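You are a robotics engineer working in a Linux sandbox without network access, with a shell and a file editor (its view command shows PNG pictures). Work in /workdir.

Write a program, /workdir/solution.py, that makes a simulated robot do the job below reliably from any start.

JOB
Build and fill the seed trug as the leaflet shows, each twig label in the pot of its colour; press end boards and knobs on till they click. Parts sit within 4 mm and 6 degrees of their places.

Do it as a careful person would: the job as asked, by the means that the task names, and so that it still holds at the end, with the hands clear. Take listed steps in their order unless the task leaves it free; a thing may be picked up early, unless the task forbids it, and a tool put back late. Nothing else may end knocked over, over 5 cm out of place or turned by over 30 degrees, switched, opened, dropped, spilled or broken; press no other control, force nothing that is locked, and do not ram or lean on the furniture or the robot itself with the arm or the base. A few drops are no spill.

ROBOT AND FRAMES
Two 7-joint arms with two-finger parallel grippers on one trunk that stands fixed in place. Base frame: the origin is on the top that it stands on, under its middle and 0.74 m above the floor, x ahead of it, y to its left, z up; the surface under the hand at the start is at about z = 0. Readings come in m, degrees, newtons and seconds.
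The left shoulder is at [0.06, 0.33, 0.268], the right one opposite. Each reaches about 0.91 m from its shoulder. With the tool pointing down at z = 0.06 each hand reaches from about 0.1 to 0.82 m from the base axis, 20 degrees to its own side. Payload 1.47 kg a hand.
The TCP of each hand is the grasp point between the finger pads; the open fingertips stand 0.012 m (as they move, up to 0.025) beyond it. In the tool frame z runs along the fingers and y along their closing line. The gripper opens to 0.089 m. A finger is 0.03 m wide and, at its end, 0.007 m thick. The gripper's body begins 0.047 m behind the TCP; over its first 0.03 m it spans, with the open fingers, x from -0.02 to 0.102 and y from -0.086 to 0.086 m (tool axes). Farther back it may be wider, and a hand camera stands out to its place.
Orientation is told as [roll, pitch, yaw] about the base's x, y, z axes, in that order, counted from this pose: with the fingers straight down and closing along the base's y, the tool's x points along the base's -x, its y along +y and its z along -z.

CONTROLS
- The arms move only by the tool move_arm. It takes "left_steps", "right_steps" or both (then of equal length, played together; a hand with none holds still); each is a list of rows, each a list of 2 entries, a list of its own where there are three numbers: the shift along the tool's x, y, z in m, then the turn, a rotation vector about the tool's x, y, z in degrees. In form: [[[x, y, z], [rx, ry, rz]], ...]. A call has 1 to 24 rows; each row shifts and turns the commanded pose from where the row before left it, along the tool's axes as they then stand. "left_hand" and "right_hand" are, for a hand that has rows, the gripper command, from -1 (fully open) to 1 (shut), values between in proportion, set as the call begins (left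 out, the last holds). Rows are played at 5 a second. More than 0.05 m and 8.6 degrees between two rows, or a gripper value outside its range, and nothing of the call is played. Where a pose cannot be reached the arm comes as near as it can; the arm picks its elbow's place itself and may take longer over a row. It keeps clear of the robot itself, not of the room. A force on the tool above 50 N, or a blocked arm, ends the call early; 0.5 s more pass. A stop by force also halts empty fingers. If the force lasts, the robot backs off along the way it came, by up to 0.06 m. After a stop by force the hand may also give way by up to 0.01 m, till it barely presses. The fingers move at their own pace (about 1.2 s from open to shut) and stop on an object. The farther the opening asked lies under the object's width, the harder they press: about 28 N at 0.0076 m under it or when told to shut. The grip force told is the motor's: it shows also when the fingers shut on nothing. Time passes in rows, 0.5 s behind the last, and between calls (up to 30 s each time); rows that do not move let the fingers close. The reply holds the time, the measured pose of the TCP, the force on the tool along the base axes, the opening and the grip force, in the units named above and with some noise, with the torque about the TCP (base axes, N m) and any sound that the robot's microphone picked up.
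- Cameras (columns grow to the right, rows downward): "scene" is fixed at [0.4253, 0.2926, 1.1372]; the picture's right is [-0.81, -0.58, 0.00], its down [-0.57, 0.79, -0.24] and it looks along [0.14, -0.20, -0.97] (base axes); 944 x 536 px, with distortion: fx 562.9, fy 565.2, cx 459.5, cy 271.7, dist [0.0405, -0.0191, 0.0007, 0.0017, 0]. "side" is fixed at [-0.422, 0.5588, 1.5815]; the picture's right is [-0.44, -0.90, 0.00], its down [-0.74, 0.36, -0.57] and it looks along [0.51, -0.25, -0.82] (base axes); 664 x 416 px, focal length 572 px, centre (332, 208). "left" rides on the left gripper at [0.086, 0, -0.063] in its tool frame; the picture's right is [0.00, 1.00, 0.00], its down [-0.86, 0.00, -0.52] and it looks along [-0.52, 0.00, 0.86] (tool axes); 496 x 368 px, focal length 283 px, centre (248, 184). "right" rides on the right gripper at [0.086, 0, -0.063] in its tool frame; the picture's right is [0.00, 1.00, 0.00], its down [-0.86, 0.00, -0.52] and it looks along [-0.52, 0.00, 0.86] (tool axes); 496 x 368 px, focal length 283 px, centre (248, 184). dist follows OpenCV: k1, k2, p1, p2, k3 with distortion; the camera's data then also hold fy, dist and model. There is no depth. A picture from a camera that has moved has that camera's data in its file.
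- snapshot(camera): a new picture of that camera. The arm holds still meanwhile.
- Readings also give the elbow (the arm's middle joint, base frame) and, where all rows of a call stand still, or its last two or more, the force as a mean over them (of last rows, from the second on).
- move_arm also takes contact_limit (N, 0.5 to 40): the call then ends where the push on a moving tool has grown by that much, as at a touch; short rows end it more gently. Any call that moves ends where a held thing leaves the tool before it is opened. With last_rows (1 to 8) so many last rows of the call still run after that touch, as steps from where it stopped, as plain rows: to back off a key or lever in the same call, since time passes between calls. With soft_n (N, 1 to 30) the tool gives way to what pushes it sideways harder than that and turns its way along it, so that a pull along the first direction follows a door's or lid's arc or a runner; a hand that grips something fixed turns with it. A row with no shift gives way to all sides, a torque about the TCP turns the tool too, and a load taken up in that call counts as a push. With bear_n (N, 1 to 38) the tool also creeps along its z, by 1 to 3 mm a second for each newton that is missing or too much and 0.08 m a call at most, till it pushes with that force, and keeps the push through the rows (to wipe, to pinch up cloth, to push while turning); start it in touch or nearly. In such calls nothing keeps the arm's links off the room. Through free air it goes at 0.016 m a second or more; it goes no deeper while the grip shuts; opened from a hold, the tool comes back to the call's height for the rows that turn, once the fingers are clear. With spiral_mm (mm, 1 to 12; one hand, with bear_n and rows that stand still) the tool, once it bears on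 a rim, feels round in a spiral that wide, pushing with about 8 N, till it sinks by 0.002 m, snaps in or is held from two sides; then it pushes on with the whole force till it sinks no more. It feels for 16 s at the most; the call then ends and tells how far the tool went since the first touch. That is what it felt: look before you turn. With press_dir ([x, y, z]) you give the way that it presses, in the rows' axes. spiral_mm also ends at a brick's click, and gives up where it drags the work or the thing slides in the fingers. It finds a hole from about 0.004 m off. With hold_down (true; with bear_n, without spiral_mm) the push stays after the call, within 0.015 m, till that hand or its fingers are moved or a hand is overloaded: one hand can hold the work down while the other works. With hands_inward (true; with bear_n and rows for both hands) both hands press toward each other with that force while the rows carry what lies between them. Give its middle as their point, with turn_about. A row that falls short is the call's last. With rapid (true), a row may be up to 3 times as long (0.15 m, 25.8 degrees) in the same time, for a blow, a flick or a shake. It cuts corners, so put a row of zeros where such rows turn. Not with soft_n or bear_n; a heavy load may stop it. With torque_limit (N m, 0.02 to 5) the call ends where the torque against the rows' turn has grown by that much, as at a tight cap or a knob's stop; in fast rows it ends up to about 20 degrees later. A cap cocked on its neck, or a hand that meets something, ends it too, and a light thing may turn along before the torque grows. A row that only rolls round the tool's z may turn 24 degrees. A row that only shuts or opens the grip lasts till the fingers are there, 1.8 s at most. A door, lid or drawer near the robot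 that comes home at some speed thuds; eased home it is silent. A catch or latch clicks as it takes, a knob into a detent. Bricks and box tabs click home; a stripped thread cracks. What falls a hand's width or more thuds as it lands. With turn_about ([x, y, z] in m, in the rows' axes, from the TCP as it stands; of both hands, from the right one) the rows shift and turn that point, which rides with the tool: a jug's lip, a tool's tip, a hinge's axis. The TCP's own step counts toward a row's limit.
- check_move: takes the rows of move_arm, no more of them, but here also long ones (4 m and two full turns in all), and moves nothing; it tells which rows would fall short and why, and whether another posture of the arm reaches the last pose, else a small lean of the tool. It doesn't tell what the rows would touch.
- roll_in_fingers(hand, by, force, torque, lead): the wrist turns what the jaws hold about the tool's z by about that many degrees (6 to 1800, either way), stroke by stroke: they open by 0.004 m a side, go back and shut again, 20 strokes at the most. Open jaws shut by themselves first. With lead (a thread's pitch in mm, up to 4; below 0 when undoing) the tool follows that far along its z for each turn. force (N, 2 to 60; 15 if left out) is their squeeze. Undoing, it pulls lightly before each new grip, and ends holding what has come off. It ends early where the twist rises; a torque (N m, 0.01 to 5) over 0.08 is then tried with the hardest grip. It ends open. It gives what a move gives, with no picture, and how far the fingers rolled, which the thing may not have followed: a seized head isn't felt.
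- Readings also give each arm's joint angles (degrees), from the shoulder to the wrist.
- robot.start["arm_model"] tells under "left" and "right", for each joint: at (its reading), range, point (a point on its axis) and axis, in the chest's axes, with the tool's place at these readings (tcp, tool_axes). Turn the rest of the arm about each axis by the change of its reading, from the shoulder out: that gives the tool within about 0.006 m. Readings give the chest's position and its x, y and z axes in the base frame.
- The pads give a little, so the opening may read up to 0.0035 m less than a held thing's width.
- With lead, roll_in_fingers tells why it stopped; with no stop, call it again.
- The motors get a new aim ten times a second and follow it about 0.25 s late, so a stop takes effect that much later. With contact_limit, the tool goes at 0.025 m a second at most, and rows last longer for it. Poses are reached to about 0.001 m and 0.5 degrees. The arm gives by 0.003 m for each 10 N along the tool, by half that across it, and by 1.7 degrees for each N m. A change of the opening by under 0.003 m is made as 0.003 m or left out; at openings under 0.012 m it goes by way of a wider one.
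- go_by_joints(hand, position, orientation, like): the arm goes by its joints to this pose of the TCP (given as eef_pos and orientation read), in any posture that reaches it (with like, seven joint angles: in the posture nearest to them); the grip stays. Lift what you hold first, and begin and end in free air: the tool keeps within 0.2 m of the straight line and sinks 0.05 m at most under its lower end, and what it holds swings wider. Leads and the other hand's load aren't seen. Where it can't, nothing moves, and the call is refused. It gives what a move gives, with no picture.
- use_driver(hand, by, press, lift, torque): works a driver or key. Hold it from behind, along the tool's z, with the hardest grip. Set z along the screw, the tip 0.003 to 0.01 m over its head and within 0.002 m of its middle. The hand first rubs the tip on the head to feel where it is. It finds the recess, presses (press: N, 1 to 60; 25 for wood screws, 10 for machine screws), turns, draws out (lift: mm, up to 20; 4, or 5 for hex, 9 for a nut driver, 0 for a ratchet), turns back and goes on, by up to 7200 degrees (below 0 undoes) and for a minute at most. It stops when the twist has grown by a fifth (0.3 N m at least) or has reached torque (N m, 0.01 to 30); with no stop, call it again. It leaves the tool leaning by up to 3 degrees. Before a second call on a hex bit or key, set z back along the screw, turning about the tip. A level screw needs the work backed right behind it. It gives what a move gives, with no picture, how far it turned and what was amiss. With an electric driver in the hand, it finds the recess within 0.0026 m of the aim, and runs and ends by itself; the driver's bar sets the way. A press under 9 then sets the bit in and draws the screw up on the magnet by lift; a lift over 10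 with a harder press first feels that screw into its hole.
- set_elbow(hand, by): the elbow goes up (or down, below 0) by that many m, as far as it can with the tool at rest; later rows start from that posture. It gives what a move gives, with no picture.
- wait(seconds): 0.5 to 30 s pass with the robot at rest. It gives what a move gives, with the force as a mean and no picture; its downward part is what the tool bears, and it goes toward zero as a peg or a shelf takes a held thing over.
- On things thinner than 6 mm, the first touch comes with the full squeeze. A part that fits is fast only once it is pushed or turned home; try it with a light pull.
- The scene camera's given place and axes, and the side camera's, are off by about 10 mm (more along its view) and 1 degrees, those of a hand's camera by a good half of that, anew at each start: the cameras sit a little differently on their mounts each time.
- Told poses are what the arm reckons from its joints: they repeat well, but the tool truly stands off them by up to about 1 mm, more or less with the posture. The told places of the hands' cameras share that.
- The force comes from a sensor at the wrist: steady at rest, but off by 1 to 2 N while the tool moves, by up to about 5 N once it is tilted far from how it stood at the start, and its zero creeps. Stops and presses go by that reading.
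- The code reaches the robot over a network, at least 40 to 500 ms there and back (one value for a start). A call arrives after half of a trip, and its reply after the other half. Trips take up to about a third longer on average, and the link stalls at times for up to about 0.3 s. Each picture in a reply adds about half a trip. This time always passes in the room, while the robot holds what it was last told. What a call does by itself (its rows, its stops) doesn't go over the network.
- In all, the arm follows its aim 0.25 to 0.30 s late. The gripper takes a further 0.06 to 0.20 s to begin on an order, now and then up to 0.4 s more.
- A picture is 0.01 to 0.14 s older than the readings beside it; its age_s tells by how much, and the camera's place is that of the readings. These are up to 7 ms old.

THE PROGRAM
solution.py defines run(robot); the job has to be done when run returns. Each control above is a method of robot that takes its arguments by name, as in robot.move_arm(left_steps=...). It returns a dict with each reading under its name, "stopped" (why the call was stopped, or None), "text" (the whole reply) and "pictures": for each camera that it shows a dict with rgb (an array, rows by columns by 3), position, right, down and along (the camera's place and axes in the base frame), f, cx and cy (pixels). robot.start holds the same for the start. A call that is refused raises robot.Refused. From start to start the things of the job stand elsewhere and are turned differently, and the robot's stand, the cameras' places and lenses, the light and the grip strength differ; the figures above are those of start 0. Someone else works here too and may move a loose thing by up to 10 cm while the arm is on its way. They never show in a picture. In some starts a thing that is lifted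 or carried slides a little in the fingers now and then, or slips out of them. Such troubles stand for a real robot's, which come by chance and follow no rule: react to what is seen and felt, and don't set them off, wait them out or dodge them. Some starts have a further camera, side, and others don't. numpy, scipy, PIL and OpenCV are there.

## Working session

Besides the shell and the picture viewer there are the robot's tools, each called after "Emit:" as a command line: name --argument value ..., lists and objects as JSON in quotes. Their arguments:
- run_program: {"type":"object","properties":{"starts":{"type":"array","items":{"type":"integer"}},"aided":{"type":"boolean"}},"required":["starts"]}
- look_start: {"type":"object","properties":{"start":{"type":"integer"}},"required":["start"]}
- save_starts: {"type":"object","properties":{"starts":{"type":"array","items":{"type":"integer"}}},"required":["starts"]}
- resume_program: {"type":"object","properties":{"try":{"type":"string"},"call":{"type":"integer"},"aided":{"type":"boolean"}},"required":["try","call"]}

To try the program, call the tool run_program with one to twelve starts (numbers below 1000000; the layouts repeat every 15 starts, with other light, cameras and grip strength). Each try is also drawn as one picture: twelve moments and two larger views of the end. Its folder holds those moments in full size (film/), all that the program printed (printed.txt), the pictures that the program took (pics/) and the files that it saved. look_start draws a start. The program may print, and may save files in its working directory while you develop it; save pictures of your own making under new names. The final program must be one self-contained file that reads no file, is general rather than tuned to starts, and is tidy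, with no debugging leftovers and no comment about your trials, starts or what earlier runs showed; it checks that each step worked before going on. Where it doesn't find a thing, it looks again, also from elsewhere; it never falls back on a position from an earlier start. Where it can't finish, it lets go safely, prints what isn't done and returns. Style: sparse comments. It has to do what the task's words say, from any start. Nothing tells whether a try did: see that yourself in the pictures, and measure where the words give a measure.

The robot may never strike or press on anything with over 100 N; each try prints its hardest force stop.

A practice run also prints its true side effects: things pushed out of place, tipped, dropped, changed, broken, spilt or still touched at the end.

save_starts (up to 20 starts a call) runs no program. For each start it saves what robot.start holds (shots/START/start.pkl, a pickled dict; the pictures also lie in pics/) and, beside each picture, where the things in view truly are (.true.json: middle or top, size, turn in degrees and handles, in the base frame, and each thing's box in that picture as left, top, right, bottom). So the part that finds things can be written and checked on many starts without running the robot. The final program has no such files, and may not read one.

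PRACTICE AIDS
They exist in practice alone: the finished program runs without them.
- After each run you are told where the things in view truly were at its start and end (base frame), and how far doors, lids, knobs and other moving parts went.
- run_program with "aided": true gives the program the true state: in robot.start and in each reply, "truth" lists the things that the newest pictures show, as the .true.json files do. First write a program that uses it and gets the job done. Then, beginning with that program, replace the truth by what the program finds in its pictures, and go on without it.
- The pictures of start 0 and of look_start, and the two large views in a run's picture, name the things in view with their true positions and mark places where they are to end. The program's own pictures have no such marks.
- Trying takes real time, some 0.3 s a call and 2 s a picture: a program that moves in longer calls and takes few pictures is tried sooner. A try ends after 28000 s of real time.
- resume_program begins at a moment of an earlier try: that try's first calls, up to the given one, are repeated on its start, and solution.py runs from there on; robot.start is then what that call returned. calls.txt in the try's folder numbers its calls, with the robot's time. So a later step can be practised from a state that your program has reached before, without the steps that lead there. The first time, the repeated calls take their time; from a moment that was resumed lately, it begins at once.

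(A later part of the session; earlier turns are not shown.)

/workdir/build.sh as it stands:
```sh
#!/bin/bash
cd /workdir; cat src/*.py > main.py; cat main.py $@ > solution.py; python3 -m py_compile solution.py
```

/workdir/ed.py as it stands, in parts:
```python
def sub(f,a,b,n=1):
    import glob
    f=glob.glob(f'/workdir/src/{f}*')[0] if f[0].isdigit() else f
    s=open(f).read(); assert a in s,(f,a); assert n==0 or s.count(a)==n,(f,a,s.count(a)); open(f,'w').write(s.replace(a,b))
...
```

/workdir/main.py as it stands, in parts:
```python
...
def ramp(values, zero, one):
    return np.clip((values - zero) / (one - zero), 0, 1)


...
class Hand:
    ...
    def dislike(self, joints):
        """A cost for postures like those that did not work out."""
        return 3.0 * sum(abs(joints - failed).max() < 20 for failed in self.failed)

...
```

```bash
cd /workdir && cat src/60_bench.py
```

```text
# ---------------------------------------------------------------- knowing where things are

NEEDED = {FLOOR: 1, LEAFLET: 1, PLATE: 1, END_RACK: 1, SLAT_RACK: 1, HANDLE: 1, HOLDER: 1, POT: 6, KNOB: 2}
TALL = {LEAFLET: 265, END_RACK: 155, HOLDER: 95}


def nearest_turn(pose, shape, like):
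    """Of the poses at which the shape looks the same, the one turned least from `like`."""
    rest = pose[:3, :3].T @ like[:3, :3]
    yaw = np.degrees(np.arctan2(rest[1, 0] - rest[0, 1], rest[0, 0] + rest[1, 1]))
    return pose @ turn("z", shape.repeat * round(yaw / shape.repeat) if shape.repeat else yaw)


def camera_poses(target, distances, heights):
    """Tool poses from all round that have the target a little above the middle of the hand camera's picture."""
    return np.array([flat(*target, bearing) @ turn("y", 270 - height) @ turn("z", roll)
                     @ shift(z=-distance) @ turn("x", -9) @ inverse(LENS)
                     for bearing in range(0, 360, 15) for height in heights for roll in (90, -90)
                     for distance in distances])


class Bench:
    """The table with all that is on it, the cameras and the hands."""

    def __init__(self, robot):
        self.robot, self.state = robot, robot.start
        self.hands = [Hand(self, name) for name in HANDS]
        self.scene = Camera()
        self.things, self.lost = [], []
        self.berth, self.clicks = 0.045, 0

    def all_of(self, shape):
        return [thing for thing in self.things if thing.shape is shape]

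    def taken(self, *but):
        return join([thing.boxes() for thing in self.things if thing not in but])

    def obstacles(self, *but):
        """The room that things take, and all the room that one not yet found might take."""
        heights = [TALL.get(shape, 50) for shape in self.missing() + [thing.shape for thing in self.lost]]
        return self.taken(*but) + (block(*np.ravel(TABLE) / MM, 0, max(heights)) if heights else Boxes())

    def body(self):
        return join([MAST, *[hand.body() for hand in self.hands]])

    def picture(self, hand=None):
        name = hand.name if hand else "scene"
        picture = self.robot.snapshot(camera=name)["pictures"][name]
        if not hand:
            return View(picture, self.scene, self.body().grown(0.01))
        return View(picture, hand.camera, join([MAST, hand.arm.column, hand.other.body(),
                                                finger_boxes(hand.opening).at(hand.pose)]).grown(1.2 * MM))

    def viewpoints(self, hand, points, distances, heights, merit, others, but):
        """Tool poses from which the hand's camera sees the points, as (merit, hand, pose), the best first."""
        poses = camera_poses((points.min(0) + points.max(0)) / 2, distances, heights)
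        poses = np.concatenate([poses, [hand.pose]])
        joints, fine = hand.arm.solve(poses)
        tool, obstacles = hand.tool_boxes(), self.obstacles(hand.held)
        fine &= joints[:, 3] > 45
        fine[fine] = room(tool, poses[fine], obstacles) >= self.berth
        poses, joints = poses[fine], joints[fine]
        if not len(poses):
            return []
        elbow_room = hand.robot_room(joints, tool, others)
        fine = (hand.arm_room(joints, obstacles) >= self.berth) & (elbow_room > 0.035)
        lenses = poses @ LENS
        seen = (points - lenses[:, None, :3, 3]) @ lenses[:, :3, :3]
        across, down = seen[..., 0] / seen[..., 2], seen[..., 1] / seen[..., 2]
        framed = (seen[..., 2] > 0.05) & (abs(across) < 0.8) & (down > -0.58) & (down < 0.55)
        framed &= (down < 0.12) | (abs(across) < 0.33)
        worth = framed * (0.2 / np.maximum(seen[..., 2], 0.15)) ** 0.5
        way = abs(joints - hand.joints).max(1)
        bonus = merit(lenses) * (1 - way / 1200) * np.where(way < 25, 1.1, 1.0) * (0.7 + 5 * elbow_room)
        hiding = solids([thing for thing in self.things if thing not in but]) + others + MAST
        likely = [k for k in np.argsort(-worth.mean(1) * bonus) if fine[k]][:150]
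        scores = {k: (worth[k] * ~hiding.hide(lenses[k, :3, 3], points)).mean() * bonus[k] for k in likely}
        chosen = []
        for k in sorted(scores, key=lambda k: -scores[k]):
            if scores[k] > 0.02 and all(abs(joints[k] - joints[other]).max() > 35 for other in chosen):
                chosen.append(k)
        return [(scores[k], hand, poses[k]) for k in chosen[:5]]

    def go_to_look(self, viewpoints):
        """Brings a hand to the best of the viewpoints that it can get to; returns that hand, or None."""
        viewpoints = sorted(viewpoints, key=lambda viewpoint: -viewpoint[0])
        for k, (_, hand, pose) in enumerate(viewpoints + viewpoints[:2]):
            with contextlib.suppress(Barred):
                hand.withdraw()
                hand.set_opening(FULL_OPENING)
                hand.travel(pose, thorough=k >= len(viewpoints))
                return hand
        return None

    def look_at(self, points, distances=(0.24, 0.32, 0.42), heights=(45, 60, 75), merit=lambda lenses: 1.0,
                hands=None, but=()):
        """A picture of the points by the free hand that sees them best."""
        hand = self.go_to_look([
            viewpoint for hand in hands or self.hands if not hand.held
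            for viewpoint in self.viewpoints(hand, points, distances, heights, merit, hand.other.body_to_stay(), but)])
        if not hand:
            raise Barred("no place to look from")
        return self.picture(hand)

    def sweep(self, order):
        """Pictures of one patch of the table after another, from above and then from lower down."""
        patch = grid((-0.12, 0.13), (-0.12, 0.13), 0.04) + 0.02 * UP
        for heights in ((65, 80, 90), (40, 55)):
            for points in sorted((centre + patch for centre in grid((0.15, 0.9), (-0.25, 0.26), 0.24)), key=order):
                with contextlib.suppress(Barred):
                    yield self.look_at(points, (0.3, 0.38, 0.48), heights)

    def place_by_sight(self, thing, views, slack=RESTING):
        """Fits a thing and its load to the views: True if they bear it out, False if not, None if it hardly shows."""
        before = thing.pose
        if support(views, thing.with_load(), self.things)[1] < 12:
            return None
        fit(views, {thing: slack}, self.things, (6, 4, 2.5, 1.5))
        if support(views, thing.with_load(), self.things)[0] > 0.5:
            return True
        thing.move(before)
        return False

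    def find_again(self, thing, views, near=True):
        """Searches the views for a thing that no longer stands where it did."""
        before = thing.pose
        covered = self.taken(*thing.with_load())
        rest = turn("z", -yaw_of(before)) @ shift(*-before[:2, 3]) @ before
        for view in views:
            pose, score = view.find(thing.whole(), rest, covered, before[:3, 3] if near else None)
            if score > 0.5:
                thing.move(nearest_turn(pose, thing.shape, before))
                if self.place_by_sight(thing, views):
                    return True
                thing.move(before)
        return False

    def notice(self, views):
        """Brings what is believed up to date with the views; returns the things that they bear out."""
        seen = []
        for thing in self.things:
            if not thing.carrier and all(hand.held is not thing for hand in self.hands):
                before, distance = thing.pose, min(apart(view.pose, thing.pose) for view in views)
                there = self.place_by_sight(thing, views, NUDGED)
                if there or (there is False and self.find_again(thing, views)):
                    seen += thing.with_load()
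                    if distance > thing.seen_from + 0.05 and apart(before, thing.pose) < 0.005:
                        thing.move(before)
                    else:
                        thing.seen_from = distance
        for thing in seen:
            if thing.shape in PAINTED:
                thing.tints += [tint for view in views for tint in view.tint(thing, solids(self.things, thing))]
        return seen

    def take_stock(self, view, shapes=NEEDED):
        """Adds the things that are still missing and show in the view."""
        for shape in shapes:
            while shape in self.missing():
                rest = shift(z=PLATE_STAND if shape is PLATE else 0)
                thing = Thing(shape, rest)
                for part, place in STOCK.get(shape, []):
                    Thing(part, place, thing)
                pose, score = view.find(thing.whole(), rest, self.taken().grown(2 * MM))
                if score < (0.72 if shape.radius < 0.05 or shape is HANDLE else 0.5):
                    break
                thing.move(pose)
                self.things += thing.with_load()

    def missing(self):
        return [shape for shape, count in NEEDED.items() if len(self.all_of(shape)) < count]

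    def forget(self, thing):
        self.things = [other for other in self.things if other not in thing.with_load()]

    def lose(self, thing):
        thing.rest_on(None)
        self.forget(thing)
        self.lost.append(thing)

    def free_seats(self, shape):
        return [(rack, seat) for rack in self.things for part, seat in STOCK.get(rack.shape, [])
                if part is shape and all(apart(rack.pose @ seat, thing.pose) > 0.015 for thing in rack.load)]

    def spot(self, thing, view, around, seats):
        """The likeliest poses for a lost thing in the view, as (score, pose, carrier)."""
        shape, covered = thing.whole(), self.taken()
        found = [(*view.find(shape, rest, covered, around)[::-1], None) for rest in RESTS.get(thing.shape, [np.eye(4)])]
        mask = view.free_of(view.body)
        for carrier, seat in self.free_seats(thing.shape) + seats:
            hits, count = view.outline(shape, (carrier.pose @ seat)[None], mask, 400)
            found.append((hits[0] / (count[0] + 1) + 0.2, carrier.pose @ seat, carrier))
        return sorted((one for one in found if one[0] > 0.45), key=lambda one: -one[0])

    def bears_out(self, thing, view):
        """Takes a second picture from another side; True if both show the thing about where it is believed to be."""
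        def aside(lenses):
            return 0.3 + ramp(unit(lenses[:, :3, 3] - heart) @ unit(view.eye - heart), 0.97, 0.75)

        heart = apply(thing.pose, thing.shape.heart)
        fit([view], {thing: RESTING}, self.things, (6, 4, 2.5))
        if support([view], thing.with_load(), self.things)[0] < 0.45:
            return False
        views = [view, self.look_at(outline_points(thing), (0.2, 0.26, 0.34), merit=aside, but=thing.with_load())]
        fit(views, {thing: SETTLED}, self.things, (8, 6, 4, 2.5, 1.5))
        return all(support([one], thing.with_load(), self.things)[0] > 0.5 for one in views)

    def locate(self, thing, seats):
        """Searches for a lost thing in every way in which it can lie, first round where it was last."""
        before = thing.pose
        last = apply(before, thing.shape.heart) * [1, 1, 0]

        def looks():
            for heights in ((75, 90), (50, 65)):
                with contextlib.suppress(Barred):
                    patch = last + grid((-0.1, 0.11), (-0.1, 0.11), 0.04) + 0.02 * UP
                    yield self.look_at(patch, (0.26, 0.32, 0.4), heights), last
            for view in self.sweep(lambda points: np.linalg.norm(points.mean(0) - last)):
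                yield view, None

        for view, around in looks():
            self.notice([view])
            for _, pose, carrier in self.spot(thing, view, around, seats)[:2]:
                thing.move(nearest_turn(pose, thing.shape, before))
                self.things += thing.with_load()
                self.lost.remove(thing)
                found = False
                try:
                    found = self.bears_out(thing, view)
                finally:
                    if not found:
                        thing.move(before)
                        self.lose(thing)
                if found:
                    return thing.rest_on(carrier)
        raise Trouble(f"the {thing} was not found")

    def make_sure_of(self, shape):
        """Finds a large thing anew with a hand's camera, first where it is believed to be."""
        guesses = self.all_of(shape)
        for guess in guesses:
            self.forget(guess)

        def looks():
            for guess in guesses:
                front = guess.pose[:3, :3] @ (LEAFLET_FACE[:3, 2] if shape is LEAFLET else UP)
                with contextlib.suppress(Barred):
                    yield self.look_at(outline_points(guess), (0.38, 0.46, 0.54), (45, 60, 75),
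                                       lambda lenses: ramp(-lenses[:, :3, 2] @ front, 0.4, 0.9))
            yield from self.sweep(lambda points: abs(points[:, 0].mean() - 0.5))

        for view in looks():
            self.take_stock(view, [shape])
            if self.all_of(shape):
                return
        raise Trouble(f"the {shape.name} was not found")

    def register(self, view, anchor):
        """Nudges a view whose camera is not yet set right till the anchor shows where it is believed to be."""
        pose, score = view.find(anchor.shape, np.eye(4), Boxes(), anchor.pose[:3, 3], 0.05)
        if score > 0.6:
            change = anchor.pose @ inverse(nearest_turn(pose, anchor.shape, anchor.pose))
            view.nudge = view.nudge @ inverse(view.pose) @ change @ view.pose
        return score > 0.6

    def calibrate(self, overview):
        """Sets the cameras right on their mounts by looking at the floor from several sides."""
        floor = self.all_of(FLOOR)[0]
        views = []
        for hand in self.hands:
            own = []

            def novelty(lenses):
                likeness = [np.einsum("nij,ij->n", lenses[:, :3, :3], view.told[:3, :3]) for view in own]
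                return 3.2 - np.max(likeness, 0).clip(0.3) if own else 1.0

            for _ in range(3):
                own.append(self.look_at(outline_points(floor), (0.27, 0.34, 0.42), (50, 65, 80), novelty, [hand], [floor]))
            views += own
        views = [view for view in [*views, overview] if self.register(view, floor)]
        cameras = [hand.camera for hand in self.hands]
        fit(views, {floor: RESTING * 2}, [floor], (8, 8, 6, 6, 4, 4, 3, 2, 1.5), cameras + [self.scene])
        good = [view for view in views if support([view], [floor], [floor])[0] > 0.55
                and abs(untwist(view.nudge) / POSTURE).max() < 5]
        return views if all(sum(view.camera is camera for view in good) == 3 for camera in cameras) else None

    def adjust(self, views):
        """Refines the cameras' mounts and all places together."""
        fit(views, {thing: RESTING for thing in self.things if not thing.carrier}, self.things, (6, 6, 4, 3, 2, 1.5),
            [hand.camera for hand in self.hands] + [self.scene])

    def survey(self):
        """Finds every part, first in the scene camera's picture and then with the hands' cameras."""
        for hand in self.hands:
            hand.glide(raised(hand.pose, max(0.4 - hand.pose[2, 3], 0.01)), 0.03)
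            hand.repose(hand.parked)
        overview = self.picture()
        self.take_stock(overview)
        self.make_sure_of(LEAFLET)
        for attempt in range(3):
            if attempt or not self.all_of(FLOOR):
                self.make_sure_of(FLOOR)
            views = self.calibrate(overview)
            if views:
                break
            for hand in self.hands:
                hand.park()
            overview = self.picture()
        else:
            raise Trouble("the cameras could not be set right on the floor")
        self.things = self.all_of(FLOOR) + self.all_of(LEAFLET)
        for view in reversed(views):
            self.take_stock(view)
        self.adjust(views)
        self.berth = 0.02
        seen = [thing for view in views[:-1] for thing in self.notice([view])]

        def well_seen(points):
            hiding = solids(self.things)
            return np.any([view.frames(points, 15) & ~(hiding + view.body).hide(view.eye, points) for view in views], 0)

        sweep = self.sweep(lambda points: well_seen(points).mean())
        for _ in range(50):
            unseen = [thing for thing in self.things if thing not in seen or (thing.shape in PAINTED and not thing.tints)]
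            if unseen:
                thing = unseen[0].carrier or unseen[0]
                view = self.look_at(outline_points(*thing.with_load()), but=thing.with_load())
                seen += self.notice([view])
                if thing not in seen:
                    self.forget(thing)
            elif self.missing():
                view = next(sweep, None)
                if not view:
                    break
                seen += self.notice([view])
            else:
                self.adjust(views)
                return self.name_colours()
            self.take_stock(view)
            views.append(view)
        raise Trouble("not found: " + ", ".join(shape.name for shape in self.missing()))

    def name_colours(self):
        for shape in PAINTED:
            things = self.all_of(shape)
            tints = [np.average([t[1:] for t in thing.tints], 0, [t[0] for t in thing.tints]) for thing in things]
            misses = np.linalg.norm(np.array(tints)[:, None] - list(PAINTS.values()), axis=2)
            for k, paint in zip(*linear_sum_assignment(misses ** 2)):
                things[k].colour = list(PAINTS)[paint]


def outline_points(*things):
    return np.concatenate([apply(thing.pose, thing.shape.edges["point"][:90 // len(things)]) for thing in things])
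```

```bash
cd /workdir && cat src/70_grips.py; cat dev/00_log.py dev/exp.py
```

```text
# ---------------------------------------------------------------- choosing a grip

HEIGHTS = np.array([0, 0.008, 0.02, 0.035, 0.05, 0.07, 0.095, 0.125, 0.16, 0.2, 0.25])
TILTS = (0, 10, -10, 20, -20, 30, -30, 40, -40, 50, -50, 60, -60)


class Grasp:
    """A way to hold a part: the tool's pose in the part's frame, and the openings (given in mm) round it.

    With a lean the tool comes a little askew, and the part rights itself between the pads as they shut.
    """

    def __init__(self, point, pad, width, tilt, cost=0.0, yaw=0.0, spare=16.0, lean=0.0):
        self.width, self.wide, self.loose = width * MM, (width + spare) * MM, (width + 9) * MM
        tips = flat(*np.multiply(point, MM), yaw) @ FINGERS_DOWN @ turn("y", tilt) @ shift(z=pad * MM)
        back = shift(z=-tip_reach(self.width))
        self.pose = tips @ back
        self.entry = raised(tips, (self.wide / 2 + 0.002) * abs(np.sin(np.radians(lean)))) @ turn("x", lean) @ back
        self.cost = cost + abs(tilt) / 20 + abs(lean) / 2


def off_table(height, pad, tilt):
    return max(height, 1.8 + pad * np.cos(np.radians(tilt)) + 15.3 * abs(np.sin(np.radians(tilt))))


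PLATE_WEBS = ((0, 0, 0, 29, 0), (66, 0, 0, 29, 1.5), (-66, 0, 0, 29, 1.5),
              *[(x, y, 90, 25, 1.5) for x in (33, -33) for y in (35, -35)])
PLATE_DIPS = (*[(tilt, z, 0) for tilt in (0, 8, 15, 20) for z in (-4, -1.5)], (30, 0.4, 5.5), (40, 2.6, 9.3),
              (0, 1, 0), (10, 3.6, 0), (20, 6.1, 5), (30, 8.6, 7))
GRASPS = {
    END: [Grasp((0, 0, z), 10, 10, tilt, (z - 87) / 20) for z in (87, 93, 99) for tilt in TILTS[:9]],
    SLAT: [Grasp((x, 0, 34 - pad), pad, 8, tilt, abs(x) / 30 + (9 - pad) / 2)
           for x in range(-96, 97, 12) for pad in (9, 5) for tilt in TILTS[:9] if not tilt or not x % 24],
    PLATE: [Grasp(apply(flat(x, y, z, yaw), (-lead * side, 0, 0)), 0, width, tilt * side, cost + (z + 4) / 3, yaw, 34)
            for x, y, yaw, width, cost in PLATE_WEBS for tilt, z, lead in PLATE_DIPS for side in {1, -1 if tilt else 1}],
    HANDLE: [Grasp((x, 0, off_table(0, 5, tilt)), 5, 22, tilt, abs(x) / 30, spare=20 - abs(lean) * 0.7, lean=lean)
             for x in (0, 25, -25, 50, -50, 75, -75, 95, -95) for tilt in TILTS[:9]
             for lean in (0, 7, -7, 11, -11, 15, -15) if abs(tilt) < 15 or not lean],
    POT: [Grasp((0, 0, 43), 6, 46.5, tilt) for tilt in TILTS],
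    LABEL: [Grasp((0, 0, 78), 9, 9, tilt, spare=15) for tilt in TILTS],
    KNOB: [Grasp((0, 0, off_table(10, 6, tilt)), 6, 19.5, tilt, spare=20) for tilt in TILTS],
}
PUSHES = {shape: [Grasp((0, 0, top), 0, 0, tilt, spare=0) for tilt in (0, 7, -7, 14, -14, 21, -21)]
          for shape, top in ((END, 136), (KNOB, 22))}
GRASPS = {shape: sorted(grasps, key=lambda grasp: grasp.cost) for shape, grasps in GRASPS.items()}
RISE = {END: 0.095, SLAT: 0.07, PLATE: 0.07, HANDLE: 0.05, POT: 0.07, LABEL: 0.07, KNOB: 0.05}


class Stand:
    """A tool pose at which a part is taken or left, with the pose straight above it from which the tool comes."""

    def __init__(self, part, tool, above, joints, cost):
        self.part, self.tool, self.above, self.joints, self.cost = part, tool, above, joints, cost
        self.rise = above[2, 3] - tool[2, 3]


class Access:
    """The stands from which the hands can take a thing at a pose, or leave it there."""

    def __init__(self, thing, pose, obstacles, taking=False):
        self.thing, self.shape, self.obstacles, self.taking = thing, thing.shape, obstacles, taking
        self.poses = np.array([pose @ turn("z", yaw) for yaw in range(0, 360, thing.shape.repeat or 4)])
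        self.stands = functools.cache(lambda hand, grasp: list(self.search(hand, grasp)))

    def open_to(self, hands):
        return any(self.stands(hand, grasp) for grasp in GRASPS[self.shape] for hand in hands)

    def search(self, hand, grasp):
        entry, opening = (grasp.entry, grasp.wide) if self.taking else (grasp.pose, grasp.loose)
        opened, carried = hand_boxes(opening), self.shape.boxes.at(inverse(entry))
        fingers, other = opened + finger_boxes(grasp.width), hand.other.body(hand.other.parked)
        poses = self.poses[room(fingers, self.poses @ entry, Boxes()) > 0.0005]
        poses = poses[gaps_at(fingers, poses @ entry, self.obstacles, 0.002) > 0.0012]
        if len(poses):
            joints, fine = hand.arm.solve(poses @ entry)
            poses = poses[fine & (hand.robot_room(joints, opened, other) > 0.008)]
        for pose in poses[::len(poses) // 20 + 1]:
            column = np.array([raised(pose @ entry, height) for height in HEIGHTS])
            gap = gaps_at(fingers, column, self.obstacles, 0.015)
            joints, fine = hand.arm.solve(column)
            elbow_room = np.minimum(hand.robot_room(joints, opened, other), hand.arm_room(joints, self.obstacles))
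            fine &= (gap > 0.0012) & (elbow_room > 0.008) & (abs(joints[:, 6] - joints[0, 6]) < 90)
            clear = np.minimum(gap, room(carried, column, self.obstacles, 0.015)).clip(None, 0.012)
            clear *= (HEIGHTS >= RISE[self.shape]) & np.logical_and.accumulate(fine)
            top = clear.argmax()
            if clear[top] > 0.006:
                tight = (3 * ramp(gap[:top + 1].min(), 0.007, 0.001) + 2 * ramp(clear[top], 0.012, 0.006)
                         + 3 * ramp(elbow_room[:top + 1].min(), 0.025, 0.008))
                strain = ramp(joints[:top + 1, 3].min(), 60, 25) + 0.5 * ramp(abs(joints[0, 6]), 130, 170)
                yield Stand(pose, column[0], column[top], joints[0], tight + strain + hand.dislike(joints[0]))


class Plan:
    def __init__(self, thing, hand, grasp, take, leave):
        self.thing, self.hand, self.grasp, self.take = thing, hand, grasp, take
        turning = abs(take.joints - leave.joints).max() + abs(take.joints - hand.joints).max()
        self.cost = grasp.cost + take.cost + leave.cost + turning / 400


def cheapest(options):
    return min(filter(None, options), key=lambda option: option.cost, default=None)


def best_plan(hands, source, target):
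    """The best hand and grasp to bring a thing from one pose to another, or None."""
    best = None
    for grasp in GRASPS[source.shape]:
        if best and grasp.cost > best.cost - 0.4:
            break
        best = cheapest([best] + [Plan(source.thing, hand, grasp, take, leave) for hand in hands
                                  for take in source.stands(hand, grasp) for leave in target.stands(hand, grasp)])
    return best




# ======== development only
import time as _time, pickle as _pickle, traceback as _tb
_T0=_time.time()
def pz(p): return '(%.1f %.1f %.1f y%.1f l%.1f)'%(*(p[:3,3]*1e3),yaw_of(p),lean_of(p))
def dz(a,b):
    d=untwist(inverse(a)@b); return '[%.1f %.1f %.1f | %.1f %.1f %.1f]'%(*(d[:3]*1e3),*np.degrees(d[3:]))
_LOG=[]
def log(*a):
    _LOG.append('%3d %s'%(Spy.calls,' '.join(map(str,a))))
    if len(_LOG)%20==0: flush()
def flush(): open('log.txt','w').write('\n'.join(_LOG)+'\n')
class Spy:
    calls=0; pics=[]
    def __init__(s,r): s.r=r; s.start=r.start; s.Refused=r.Refused
    def __getattr__(s,m):
        def f(**k):
            Spy.calls+=1
            try: o=getattr(s.r,m)(**k)
            except s.Refused as e: log('REFUSED',m,e); raise
            if m=='snapshot': return o
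            h=k.get('hand') or ('left' if 'left_steps' in k else 'right')
            if m=='check_move': log('check',o['text']); return o
            extra=[l for l in o['text'].split('\n') if not l.startswith(('left_','right_','time','chest','left joints','right joints','stops so'))]
            log('  .',m[:4],h[0],len(k.get(h+'_steps',[])),' '.join(f'{a[:5]}={b:.2g}' for a,b in k.items() if isinstance(b,(int,float))),'t%.0f'%o['time'],
                (np.array(o[h+'_eef_pos'])*1e3).round(1).tolist(),'F',o[h+'_ft_force'],'w%.1f'%(o[h+'_grip_width']*1e3),'q',np.round(o[h+'_joint angles']).astype(int).tolist(),'miss%.0f'%abs(np.subtract(k['like'],o[h+'_joint angles'])).max() if 'like' in k else '',' | '.join(extra).replace('the force on the tool changed by as much as was asked; the commanded pose now lies on the row\'s line, as far along as the tool got','TOUCH')[:300])
            return o
        return f
def _draw(view,things,S=2):
    im=cv2.resize((255*(view.rgb/255)**.75).astype(np.uint8),None,fx=S,fy=S,interpolation=cv2.INTER_CUBIC)
    for t in things:
        e,o=view.visible_edges(t,solids(things,t))
        for u,k in zip((view.project(e['point'])+.5)*S-.5,o):
            cv2.circle(im,(int(round(u[0])),int(round(u[1]))),1,(255,0,255) if k else (0,255,255),-1)
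    return im
def _freeze(bench):
    return dict(things=[(t.shape.name,t.pose,t.colour,bench.things.index(t.carrier) if t.carrier in bench.things else -1,t.tints) for t in bench.things],
        cams={h.name:(h.camera.pose,h.camera.table) for h in bench.hands}|{'scene':(bench.scene.pose,bench.scene.table)},
        held={h.name:(bench.things.index(h.held),h.grip,h.held_width) for h in bench.hands if h.held},berth=bench.berth,
        state={k:v for k,v in bench.state.items() if k not in('pictures','truth','text')})
def _thaw(bench,d):
    shapes={s.name:s for s in (FLOOR,END,SLAT,PLATE,HANDLE,POT,LABEL,KNOB,END_RACK,SLAT_RACK,HOLDER,LEAFLET)}
    bench.things=[Thing(shapes[n],p) for n,p,*_ in d['things']]
    for t,(n,p,c,k,ti) in zip(bench.things,d['things']):
        t.colour,t.tints=c,list(ti)
        if k>=0: t.rest_on(bench.things[k])
    for h in bench.hands:
        h.camera.pose,h.camera.table=d['cams'][h.name]
        h.held=None
        if h.name in d['held']: k,h.grip,h.held_width=d['held'][h.name]; h.held=bench.things[k]
    bench.scene.pose,bench.scene.table=d['cams']['scene']; bench.berth=d['berth']
_SNAPS={}
_pic=Bench.picture
def _picture(self,hand=None):
    v=_pic(self,hand); v.call=Spy.calls; v.name=hand.name if hand else 'scene'
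    _SNAPS[Spy.calls]=(v.name,_freeze(self)); log('PIC',v.name); return v
Bench.picture=_picture
def _wrap(cls,name,show):
    f=getattr(cls,name)
    def g(self,*a,**k):
        t=_time.process_time(); r=f(self,*a,**k); m=show(self,r,*a,**k)
        if m: log(name,m,'cpu%.1f'%(_time.process_time()-t))
        return r
    setattr(cls,name,g)
_wrap(Bench,'find_again',lambda s,r,t,*a,**k:f'{t} {r} {pz(t.pose)}')
_wrap(Bench,'take_stock',lambda s,r,*v:s.missing() and 'missing '+str([m.name for m in s.missing()]))
_wrap(Bench,'calibrate',lambda s,r,v:f'{bool(r)} '+' '.join(dz(np.eye(4),c.pose) for c in [h.camera for h in s.hands]+[s.scene])+' nudges '+' '.join(dz(np.eye(4),x.nudge) for x in r or []))
_wrap(Hand,'route',lambda s,r,g,t:t and r is None and 'NONE')
_wrap(Hand,'explore',lambda s,r,*a:f'{r and len(r)}')
def dump(bench):
    flush(); _pickle.dump((_SNAPS,_freeze(bench)),open('snaps.pkl','wb'))
    print('real %.0f s cpu %.0f s'%(_time.time()-_T0,_time.process_time()))
_wrap(Bench,'adjust',lambda s,r,v:' '.join(dz(np.eye(4),c.pose) for c in [h.camera for h in s.hands]+[s.scene])+' sup '+' '.join('%.2f'%support([x],s.things,s.things)[0] for x in v))
_wrap(Bench,'make_sure_of',lambda s,r,sh:f'{sh.name} {pz(s.all_of(sh)[0].pose)}')
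_sh=Job.sight_held
def _sh2(s,hand,eyes=None,carrier=None):
    f=carrier.pose if carrier else None;v=_sh(s,hand,eyes,carrier);T=s.bench.things
    log('HELD',hand.held,'slide',dz(np.eye(4),hand.grip@hand.grasp.pose),'sup',[np.round(support([x],[hand.held],T),2).tolist() for x in v],*(['carrier',dz(f,carrier.pose),[np.round(support([x],carrier.with_load(),T),2).tolist() for x in v]] if carrier else []));return v
Job.sight_held=_sh2
_wrap(Job,'plan_for',lambda s,r,t,p:f'{r[0].thing} {r[0].hand.name} tilt {180-lean_of(r[0].grasp.pose):.0f} cost {r[0].cost:.1f} {pz(r[0].thing.pose)} '+('' if r[1] is p else 'VIA '+pz(r[1].pose)))
_wrap(Job,'post_watcher',lambda s,r,*a:len(r)<2 and 'NOWATCH')
_wrap(Job,'insert',lambda s,r,h,p,e:'LEFT '+dz(s.tool_for(h,p),h.pose))
_wrap(Bench,'spot',lambda s,r,t,*a:f'{t} '+' '.join('%.2f %s'%(x[0],pz(x[1])) for x in r[:3]))
_wrap(Bench,'bears_out',lambda s,r,t,v:f'{t} {r} {pz(t.pose)}')
_fits=Place.fits
def _fits2(s,t):
    r=_fits(s,t)
    if apart(s.pose,t.pose)<.03: log('FITS',t,r,dz(nearest_turn(s.pose,t.shape,t.pose),t.pose))
    return r
Place.fits=_fits2
_print=print
def _say(*a):
    log('SAY',*a); _print(Spy.calls,*a)
print=_say
def run(robot):
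    j=Job(Spy(robot));b=j.bench
    try:
        j.prepare(); _pickle.dump(_freeze(b),open('world.pkl','wb')); j.fetch_early()
        for st in j.steps:
            if st.shape in (HANDLE,KNOB) and not all(x.thing for x in j.steps[:2]): continue
            if st.shape is LABEL and not any(x.thing and x.colour==st.colour for x in j.steps): continue
            try: j.mount(st,j.parts_for(st))
            except Trouble as e:
                print(e)
                if any(h.held for h in b.hands): break
                b.lost.clear(); b.missing=lambda:[]
        for h in b.hands: h.park()
        b.picture()
    except Exception: print(_tb.format_exc()[-700:])
    dump(b)
```

```bash
cd /workdir && cat src/80_job.py
```

```text
# ---------------------------------------------------------------- the job

GATES = {END: [0.019], SLAT: [0.042], PLATE: [0.125, 0.026], POT: [0.032], LABEL: [0.043], HANDLE: [0.028],
         KNOB: [0.016]}
SEATED = {END: 0.004, SLAT: 0.003, PLATE: 0.003, POT: 0.004, LABEL: 0.003, HANDLE: 0.003, KNOB: 0.005}


class Awkward(Trouble):
    """A part cannot be put in as it is held."""


class Place:
    """Where a part is to go: a seat in the frame of what will carry it, or a pose on the table."""

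    def __init__(self, shape, carrier, seat, colour=""):
        self.shape, self.carrier, self.seat, self.colour = shape, carrier, seat, colour
        self.gates = GATES[shape] if carrier else [0.015]
        self.thing = None
        self.loose = bool(carrier) and carrier.shape is FLOOR and shape in PUSHES

    def __str__(self):
        return f"{self.colour} {self.shape.name}".strip()

    @property
    def pose(self):
        return self.carrier.pose @ self.seat if self.carrier else self.seat

    def fits(self, thing):
        pose = nearest_turn(self.pose, thing.shape, thing.pose)
        off = np.linalg.norm(apply(pose, thing.shape.heart) - apply(thing.pose, thing.shape.heart))
        return off < 0.0035 and angle_between(pose, thing.pose) < 5


def leaflet_steps(floor):
    return [*[Place(END, floor, flat(x, 0, 0.014, 90)) for x in (-0.105, 0.105)],
            *[Place(SLAT, floor, shift(0, y, 0.0155)) for y in (0.0702, -0.0702)],
            Place(PLATE, floor, shift(z=0.032)),
            *[Place(shape, floor, shift(x * MM, y * MM, z), colour)
              for shape, z in ((POT, 0.014), (LABEL, 0.026)) for colour, (x, y) in POT_PLACES.items()],
            Place(HANDLE, floor, shift(z=0.126)),
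            *[Place(KNOB, floor, shift(x, 0, 0.138)) for x in (-0.105, 0.105)]]


class Job:
    def __init__(self, robot):
        self.bench = Bench(robot)
        self.steps = []

    def prepare(self):
        """Surveys the table; the trug's back is the side that faces the leaflet, or away from the robot."""
        bench = self.bench
        bench.survey()
        floor = bench.all_of(FLOOR)[0]
        back = bench.all_of(LEAFLET)[0].pose[:3, 1] + [1, 0, 0]
        if floor.pose[:3, 1] @ back < 0:
            floor.move(floor.pose @ turn("z", 180))
        self.steps = leaflet_steps(floor)

    # ------------------------------------------------------------ planning

    def resting_places(self, thing):
        """Places at which a part can be put down for a while, the handiest first."""
        bench, shape = self.bench, thing.shape
        yield from (Place(shape, rack, seat) for rack, seat in bench.free_seats(shape))
        for hand in bench.hands:
            if not hand.held:
                hand.park()
        spots, bare = bench.picture().bare_table()
        obstacles = join([bench.obstacles(thing), MAST, *[hand.arm.column for hand in bench.hands]])
        for rest in [rest for rest in RESTS[shape] if shape is not PLATE or not rest[2, 3]]:
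            yaws = range(0, 360, 30) if shape.repeat or lean_of(rest) > 1 else [0]
            poses = np.array([flat(*spot, yaw) @ rest for spot in spots[bare > 0.035][::23] for yaw in yaws])
            points = shape.edges["point"][:60] @ poses[:, :3, :3].transpose(0, 2, 1) + poses[:, None, :3, 3]
            cells = np.rint((points[..., :2] - spots[0, :2]) / 0.005).astype(int) @ [1, len(np.unique(spots[:, 0]))]
            margin = bare[cells.clip(0, len(bare) - 1)].min(1)
            poses, margin = poses[margin > 0.015], margin[margin > 0.015]
            reach = np.min([np.linalg.norm(poses[:, :2, 3] - hand.arm.shoulder[:2], axis=1) for hand in bench.hands], 0)
            costs = (abs(reach - 0.5) + 0.2 * np.linalg.norm(poses[:, :3, 3] - thing.pose[:3, 3], axis=1)
                     - 3 * np.minimum(margin, 0.06) + 0.05 * CHANCE.random(len(poses)))
            for pose in poses[np.argsort(costs)[:60]]:
                if gaps_at(shape.boxes, pose, obstacles, 0.02)[0] > 0.012:
                    yield Place(shape, None, pose)

    def access(self, thing, pose=None):
        """How a thing can be left at a pose, or taken where it is."""
        return Access(thing, thing.pose if pose is None else pose, self.bench.obstacles(thing), pose is None)

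    def stopover(self, source, target):
        """A plan that brings a thing to where it is handier for the target, or more upright; and that place."""
        hands, thing = self.bench.hands, source.thing
        if source.open_to(hands):
            for stop in self.resting_places(thing):
                plan = best_plan(hands, source, self.access(thing, stop.pose))
                if plan and (lean_of(thing.pose) - 45 > lean_of(stop.pose) > 45
                             or best_plan(hands, Access(thing, stop.pose, target.obstacles, True), target)):
                    return plan, stop
        return None

    def plan_for(self, things, place):
        """The best plan to bring one of the things to the place, or else to a stopover; and where it leads."""
        pairs = [(self.access(thing), self.access(thing, place.pose)) for thing in things]
        plan = cheapest(best_plan(self.bench.hands, *pair) for pair in pairs)
        move = (plan, place) if plan else next(filter(None, (self.stopover(*pair) for pair in pairs)), None)
        if not move:
            raise Trouble(f"no way to take the {place}")
        return move

    def stand_for(self, hand, place):
        """Where the hand has to be to leave its part at the place, as it holds it now."""
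        stands = self.access(hand.held, place.pose).stands(hand, hand.grasp_as_held())
        return min(stands, key=lambda stand: stand.cost + abs(stand.joints - hand.joints).max() / 400, default=None)

    # ------------------------------------------------------------ taking

    def confirm(self, hand, thing):
        """Makes sure by the hand's own camera that the thing is where the hand is heading."""
        bench, believed = self.bench, thing.pose
        view, whole = bench.picture(hand), thing.carrier or thing
        if whole not in bench.notice([view]):
            bench.lose(whole)
        elif not bench.place_by_sight(thing, [view], NUDGED):
            bench.lose(thing)
        if bench.lost or apart(thing.pose, believed) > 0.006:
            raise Trouble(f"the {thing} is not where it was")

    def reach_down(self, hand, thing, grasp, stand):
        """Comes down on a thing, with a look from above and another from just over it; returns the tool's goal."""
        def goal():
            return nearest_turn(thing.pose, thing.shape, stand.part) @ grasp.entry

        hand.set_opening(grasp.wide)
        hand.approach(stand)
        self.confirm(hand, thing)
        top = thing.boxes().corners()[..., 2].max()
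        over = np.clip(top + 0.008 - finger_boxes(grasp.wide).at(goal()).bottom().min(), 0.008, stand.rise * 0.8)
        way = straight(hand.pose, raised(goal(), stand.rise * 0.9), 0.01)
        touched = hand.follow(way + straight(way[-1], raised(goal(), over), 0.005), contact_limit=4)
        if not touched:
            self.confirm(hand, thing)
            way = straight(hand.pose, raised(goal(), over * 0.8), 0.005)
            touched = hand.follow(way + straight(way[-1], goal(), 0.003), contact_limit=3)
        if touched and not hand.is_at(goal(), 0.002):
            hand.failed.append(stand.joints)
            raise Trouble(f"the fingers met something by the {thing}")
        return goal()

    def pick(self, plan):
        hand, thing, grasp = plan.hand, plan.thing, plan.grasp
        hand.arrive(self.reach_down(hand, thing, grasp, plan.take), 0.0013)
        hand.set_opening(0.0)
        if abs(hand.opening - grasp.width + MM) > 0.004:
            hand.set_opening(grasp.wide)
            self.bench.lose(thing)
            raise Trouble(f"the fingers missed the {thing}")
        thing.move(nearest_turn(thing.pose, thing.shape, plan.take.part))
        hand.take(thing, grasp)
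        hand.withdraw()
        self.sight_held(hand)

    # ------------------------------------------------------------ putting

    def post_watcher(self, hand, place, stand):
        """Brings the other hand's camera to where it sees the held part go in; returns the hands that see it."""
        thing, bench = hand.held, self.bench
        poses = [raised(stand.part, height) for height in place.gates]
        points = np.concatenate([apply(pose, thing.shape.edges["point"][:60]) for pose in poses])
        others = hand.body() + hand.body(stand.joints)

        def broadside(lenses):
            sight = unit(lenses[:, :3, 3] - points.mean(0))
            return 0.4 + abs(sight @ stand.tool[:3, 1])

        watcher = bench.go_to_look(bench.viewpoints(hand.other, points, (0.17, 0.22, 0.28, 0.36), (20, 32, 45, 58),
                                                    broadside, others, [thing]))
        return [watcher, hand] if watcher else [hand]

    def sight_held(self, hand, eyes=None, carrier=None):
        """Measures how the part sits in the fingers, and where it is against what is to carry it."""
        thing, bench = hand.held, self.bench
        views = [bench.picture(one) for one in eyes or [hand]]
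        slack = {thing: GRIPPED, **({carrier: NUDGED} if carrier else {})}
        hand.square_grip()
        if carrier and carrier not in bench.notice(views):
            bench.lose(carrier)
            raise Trouble(f"the {carrier} is not where it was")
        tries = []
        for search in (False, True):
            if search:
                hand.find_slide(views)
            fit(views, slack, bench.things, (6, 4, 2.5, 1.5), axes={thing: hand.pose})
            tries.append((support(views, [thing], bench.things)[0], thing.pose))
            if tries[-1][0] > 0.75:
                break
        thing.move(max(tries, key=lambda one: one[0])[1])
        hand.grip = inverse(hand.pose) @ thing.pose
        return views

    def tool_for(self, hand, place, height=0.0):
        thing = hand.held
        return nearest_turn(raised(place.pose, height), thing.shape, thing.pose) @ inverse(hand.grip)

    def line_up(self, hand, place, gate, eyes):
        """Brings the held part by sight to a height right over its seat."""
        for _ in range(4):
            self.sight_held(hand, eyes, place.carrier)
            goal = self.tool_for(hand, place, gate)
            aside = np.linalg.norm((goal - hand.pose)[:2, 3]) + angle_between(hand.pose, goal) / 600
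            off = np.hypot(aside, (goal - hand.pose)[2, 3])
            if aside > 0.012:
                raise Trouble(f"the {hand.held} is no longer over its place")
            if off > 0.0012:
                level = raised(goal, max(hand.pose[2, 3] - goal[2, 3], 0) * 0.8)
                way = straight(hand.pose, level, 0.005) if off > 0.01 else [hand.pose]
                hand.follow(way + straight(way[-1], goal, 0.005), contact_limit=6)
            if off < 0.004:
                break

    def height(self, hand, place):
        return hand.held.pose[2, 3] - place.pose[2, 3]

    def lower(self, hand, place, height, enough):
        """Lowers the held part to a height over its seat, feeling round for the way in if it catches."""
        for catches in range(3):
            step = 0.002 if self.height(hand, place) - height < 0.05 else 0.004
            goal = raised(hand.pose, height - self.height(hand, place)) if catches else self.tool_for(hand, place, height)
            hand.glide(goal, step, contact_limit=5)
            if self.height(hand, place) > enough and catches < 2:
                hand.bear(9, **({"spiral_mm": 3} if catches else {}))
            if self.height(hand, place) <= enough:
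                return True
        return False

    def insert(self, hand, place, eyes):
        gates = place.gates
        stages = [(gate, below, below + 0.004) for gate, below in zip(gates, gates[1:])]
        stages.append((gates[-1], -0.003, SEATED[place.shape]))
        for _ in range(3):
            for gate, below, enough in stages:
                if self.height(hand, place) > gate - 0.004:
                    self.line_up(hand, place, gate, eyes)
                if not self.lower(hand, place, below, enough):
                    break
            else:
                return
            hand.glide(raised(hand.pose, gate + 0.002 - self.height(hand, place)), 0.005)
        raise Awkward(f"the {hand.held} does not go in")

    def press(self, hand, forces):
        """Bears down ever harder till there is a click."""
        clicks = self.bench.clicks
        for force in forces:
            if self.bench.clicks == clicks:
                hand.bear(force)

    def check(self, thing, place, eyes):
        """Looks whether a part that was let go sits in its place."""
        bench = self.bench
        views = [bench.picture(hand) for hand in eyes]
        for second_look in (False, True):
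            if second_look:
                views.append(bench.look_at(outline_points(thing), (0.2, 0.26, 0.34), (35, 50, 65), but=[thing]))
            thing.move(nearest_turn(place.pose, thing.shape, thing.pose))
            seated = thing.pose
            fit(views, {thing: SETTLED, **({place.carrier: NUDGED} if place.carrier else {})}, bench.things,
                (6, 4, 2.5, 1.5))
            shows = support(views, [thing], bench.things)[0] > 0.45
            if shows and place.fits(thing):
                return thing.move(nearest_turn(place.pose, thing.shape, seated))
        place.thing = None
        if not shows:
            bench.lose(thing)
        raise Trouble(f"the {thing} does not sit right")

    def put(self, hand, place):
        thing, bench = hand.held, self.bench
        stand = self.stand_for(hand, place)
        if not stand:
            raise Awkward(f"the {thing} cannot be put in as it is held")
        hand.approach(stand)
        eyes = self.post_watcher(hand, place, stand)
        clicks = bench.clicks
        self.insert(hand, place, eyes)
        if place.loose:
            self.press(hand, (12, 17, 23) if bench.clicks == clicks else ())
            place.loose = bench.clicks == clicks
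        hand.held, place.thing = None, thing
        thing.rest_on(place.carrier)
        thing.move(nearest_turn(place.pose, thing.shape, thing.pose))
        hand.set_opening(hand.grasp.loose)
        hand.withdraw()
        self.check(thing, place, eyes)

    def set_down(self, hand):
        for place in self.resting_places(hand.held):
            if self.stand_for(hand, place):
                return self.put(hand, place)
        raise Trouble(f"no place to put the {hand.held} down")

    def push_home(self, place):
        """Presses on a part's top with shut fingers till it clicks."""
        bench, thing = self.bench, place.thing
        access = self.access(thing)
        plan = cheapest(Plan(thing, hand, push, stand, stand) for hand in bench.hands for push in PUSHES[thing.shape]
                        for stand in access.stands(hand, push))
        if not plan:
            raise Trouble(f"no way to press the {thing}")
        hand, clicks = plan.hand, bench.clicks
        hand.set_opening(0.0)
        hand.approach(plan.take)
        hand.glide(raised(plan.take.tool, 0.008), 0.005, contact_limit=5)
        hand.glide(raised(plan.take.tool, -0.006), 0.002, contact_limit=5)
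        self.press(hand, (16, 23, 30, 38))
        place.loose = bench.clicks == clicks
        hand.withdraw()
        if place.loose:
            raise Trouble(f"the {thing} did not click")

    # ------------------------------------------------------------ the steps

    def recover(self, place):
        """Gets the hands into the clear and finds what has gone astray."""
        for hand in self.bench.hands:
            hand.withdraw()
        for thing in list(self.bench.lost):
            self.bench.locate(thing, [(place.carrier, place.seat)] * (thing.shape is place.shape))

    def advance(self, place, things):
        """Makes the next move toward having a part fast in its place."""
        holder = next((hand for hand in self.bench.hands if hand.held), None)
        if place.thing:
            self.push_home(place)
        elif holder:
            try:
                self.put(holder, place)
            except Awkward as trouble:
                print(f"{place}: {trouble}")
                self.set_down(holder)
        elif any(map(place.fits, things)):
            place.thing = next(filter(place.fits, things))
            place.thing.rest_on(place.carrier)
        else:
            plan, stop = self.plan_for(things, place)
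            self.pick(plan)
            if stop is not place:
                self.put(plan.hand, stop)

    def parts_for(self, place):
        done = [step.thing for step in self.steps]
        return [thing for thing in self.bench.all_of(place.shape) if thing.colour == place.colour and thing not in done]

    def mount(self, place, things):
        """Gets one of the things into the place, whatever goes wrong on the way."""
        for _ in range(16):
            try:
                self.recover(place)
                self.advance(place, things)
            except Trouble as trouble:
                print(f"{place}: {trouble}")
            if place.thing and not place.loose:
                return
        raise Trouble(f"gave up on the {place}")

    def fetch_early(self):
        """Brings nearer what could not be reached past the half-built trug."""
        bench = self.bench
        for k, place in enumerate(self.steps):
            gone = [thing for step in self.steps[:k + 1] for thing in bench.all_of(step.shape)]
            later = join([bench.obstacles(*gone), *[step.shape.boxes.at(step.pose) for step in self.steps[:k]]])
            for thing in self.parts_for(place):
                if not Access(thing, thing.pose, later, True).open_to(bench.hands):
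                    move = self.stopover(self.access(thing), Access(thing, place.pose, later))
                    if move:
                        self.mount(move[1], [thing])
```

```bash
cd /workdir && cat ed.py && python3 - <<'E'
from ed import *
sub('50','return 3.0 * sum(abs(joints - failed).max() < 20 for failed in self.failed)','return 6.0 * sum(ramp(abs(joints - failed).max(), 30, 0) for failed in self.failed)')
E
cat > brief.sh <<'E'
#!/bin/bash
grep -E "plan_for|LEFT|FITS|SAY|HELD|spot|bears_out|NOWATCH|explore|heard|find_again|NONE|left the|missing|spira|REFUSED" runs/$1*/log.txt | sed -E 's/np.float64\(([0-9]\.[0-9]{0,2})[0-9]*\)/\1/; s/ cpu[0-9.]+//' | cut -c1-${2:-170}
E
cat sims.sh; cat t_sim.py; ./build.sh; time ./sims.sh t_sim.py 2; ls runs | tail -5
```

```text
def sub(f,a,b,n=1):
    import glob
    f=glob.glob(f'/workdir/src/{f}*')[0] if f[0].isdigit() else f
    s=open(f).read(); assert a in s,(f,a); assert n==0 or s.count(a)==n,(f,a,s.count(a)); open(f,'w').write(s.replace(a,b))
def span(f,a,b,new):
    """replace from the start of a up to the start of b"""
    import glob
    f=glob.glob(f'/workdir/src/{f}*')[0] if f[0].isdigit() else f
    s=open(f).read(); i=s.index(a); j=s.index(b,i+1) if b else len(s); open(f,'w').write(s[:i]+new+s[j:])
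#!/bin/bash
cd /workdir; export OMP_NUM_THREADS=1; printf '%s\n' ${@:2} | xargs -P2 -n1 python3 $1 2>&1 | sort -n
"""kinematic simulation of the job on a surveyed world (no pictures, no contact)"""
import lab
from t_map import *
G=vars(lab); _thaw=lab._thaw
class Fake:
    class Refused(Exception): pass
    def __init__(s):
        s.st={k:v for k,v in ST0.items() if k!='pictures'}; s.start=s.st; s.q={}; s.w={}; s.P={}; s.t=0; s.worst=[]; s.n=0
    def setup(s,b):
        s.b=b; s.h={h.name:h for h in b.hands}
        for h in b.hands: s.put(h.name,h.parked.copy()); s.st[h.name+'_grip_width']=FULL_OPENING
    def put(s,n,q,P=None):
        P=s.h[n].arm.tool(q)[0] if P is None else P; s.P[n]=P; R=P@inverse(FINGERS_DOWN)
        s.st.update({n+'_joint angles':list(q),n+'_eef_pos':P[:3,3].tolist(),n+'_orientation':Rotation.from_matrix(R[:3,:3]).as_euler('xyz',degrees=True).tolist(),'stopped':None,'text':''})
    def go_by_joints(s,hand,like,**k):
        s.t+=.85+abs(np.subtract(like,s.st[hand+'_joint angles'])).max()/52; s.n+=1; s.put(hand,np.array(like)); return s.st
    def move_arm(s,**k):
        n='left' if 'left_steps' in k else 'right'; P=s.P[n]; h=s.h[n]; s.n+=1
        for a,r in k[n+'_steps']:
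            assert np.linalg.norm(a)<.05 and np.linalg.norm(r)<8.6
            P=P@twist([*a,*np.radians(r)]); s.t+=.2
        q,f=h.arm.solve(P)
        if not f[0]: log('IKFAIL',pz(P),q.round())
        s.put(n,q[0],P)
        if n+'_hand' in k:
            w=(1-k[n+'_hand'])/2*FULL_OPENING; s.st[n+'_grip_width']=max(w,s.closing if w==0 else 0)
        if k.get('bear_n',0)>20: s.st['text']='snap'
        return s.st
class FV:
    def __init__(s,b): s.b=b
    def bare_table(s):
        spots=grid(*TABLE,0.005); ok=(abs(spots[:,1])<.39)&(spots[:,0]<.98); ok&=~(s.b.taken()+s.b.body()).hide(np.array([.42,.29,1.14]),spots+[0,0,.001])
        ok=np.pad(ok.reshape(len(np.unique(spots[:,1])),-1).astype(np.uint8),1); return spots,.005*cv2.distanceTransform(ok,cv2.DIST_L2,5)[1:-1,1:-1].ravel()
def simulate(n,prep=None,only=None):
    r=Fake(); j=Job(r); b=j.bench; _thaw(b,pickle.load(open(f'worlds/{n}.pkl','rb'))); r.setup(b); b.survey=lambda:None; j.prepare()
    b.picture=lambda h=None:FV(b); j.confirm=j.sight_held=j.check=lambda *a:None
    pk=j.pick
    def pick(p): r.closing=p.grasp.width; pk(p)
    j.pick=pick; G['_LOG'].clear(); t0=time.time()
    try:
        if prep: prep(j)
        else: j.fetch_early()
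        for st in j.steps if only is None else only(j): j.mount(st,j.parts_for(st))
        for h in b.hands: h.park()
    except Trouble as e: log('SAY END',e)
    return j,r,list(G['_LOG']),time.time()-t0
G['flush']=lambda:None; G['print']=lambda *a:log('SAY',*a)
def report(n,L,r,dt):
    o=[]
    for l in L:
        w=l.split()
        if w[1]=='plan_for':
            m=l.split(' tilt ')[1].split()
            if float(m[2])>5 or 'VIA' in l: o.append(l[13:].split(' (')[0].replace('tilt ','t').replace('cost ','c')+(' VIA'+l.split('VIA')[1][:14] if 'VIA' in l else ''))
        elif 'SAY' in l or 'explore' in l or 'NOWATCH' in l or 'IKFAIL' in l: o.append(l[4:].upper())
    o=[k if n==1 else f'{k} x{n}' for k,n in __import__('collections').Counter(o).items()]
    sys.stdout.write(f'{n}: {r.n} calls {r.t:.0f}s robot, {dt:.0f}s cpu | '+'; '.join(o)[:420]+'\n'); sys.stdout.flush()
if __name__=='__main__':
    for n in map(int,sys.argv[1:]):
        j,r,L,dt=simulate(n); report(n,L,r,dt)
2: 400 calls 688s robot, 224s cpu | green pot left t50 c3.3 VIA (545.0 235.0 ; knob left t50 c7.6; EXPLORE NONE CPU10.2; SAY KNOB: NO FREE WAY FOR THE LEFT ARM x14; knob left t60 c10.7; EXPLORE NONE CPU9.2; knob left t50 c15.9; EXPLORE NONE CPU10.1; knob left t60 c19.0; EXPLORE NONE CPU9.3; knob left t50 c22.9; EXPLORE NONE CPU10.4; knob left t60 c26.4; EXPLORE NONE CPU9.4; knob left t50 c30.7; EXPLORE NONE CPU9.8; knob left t60 c34.4; EXPLORE NONE CPU
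019_start3
019_start4
019_start5
019_start6
019_start8
real	3m44.736s
user	3m40.839s
sys	0m1.703s
```

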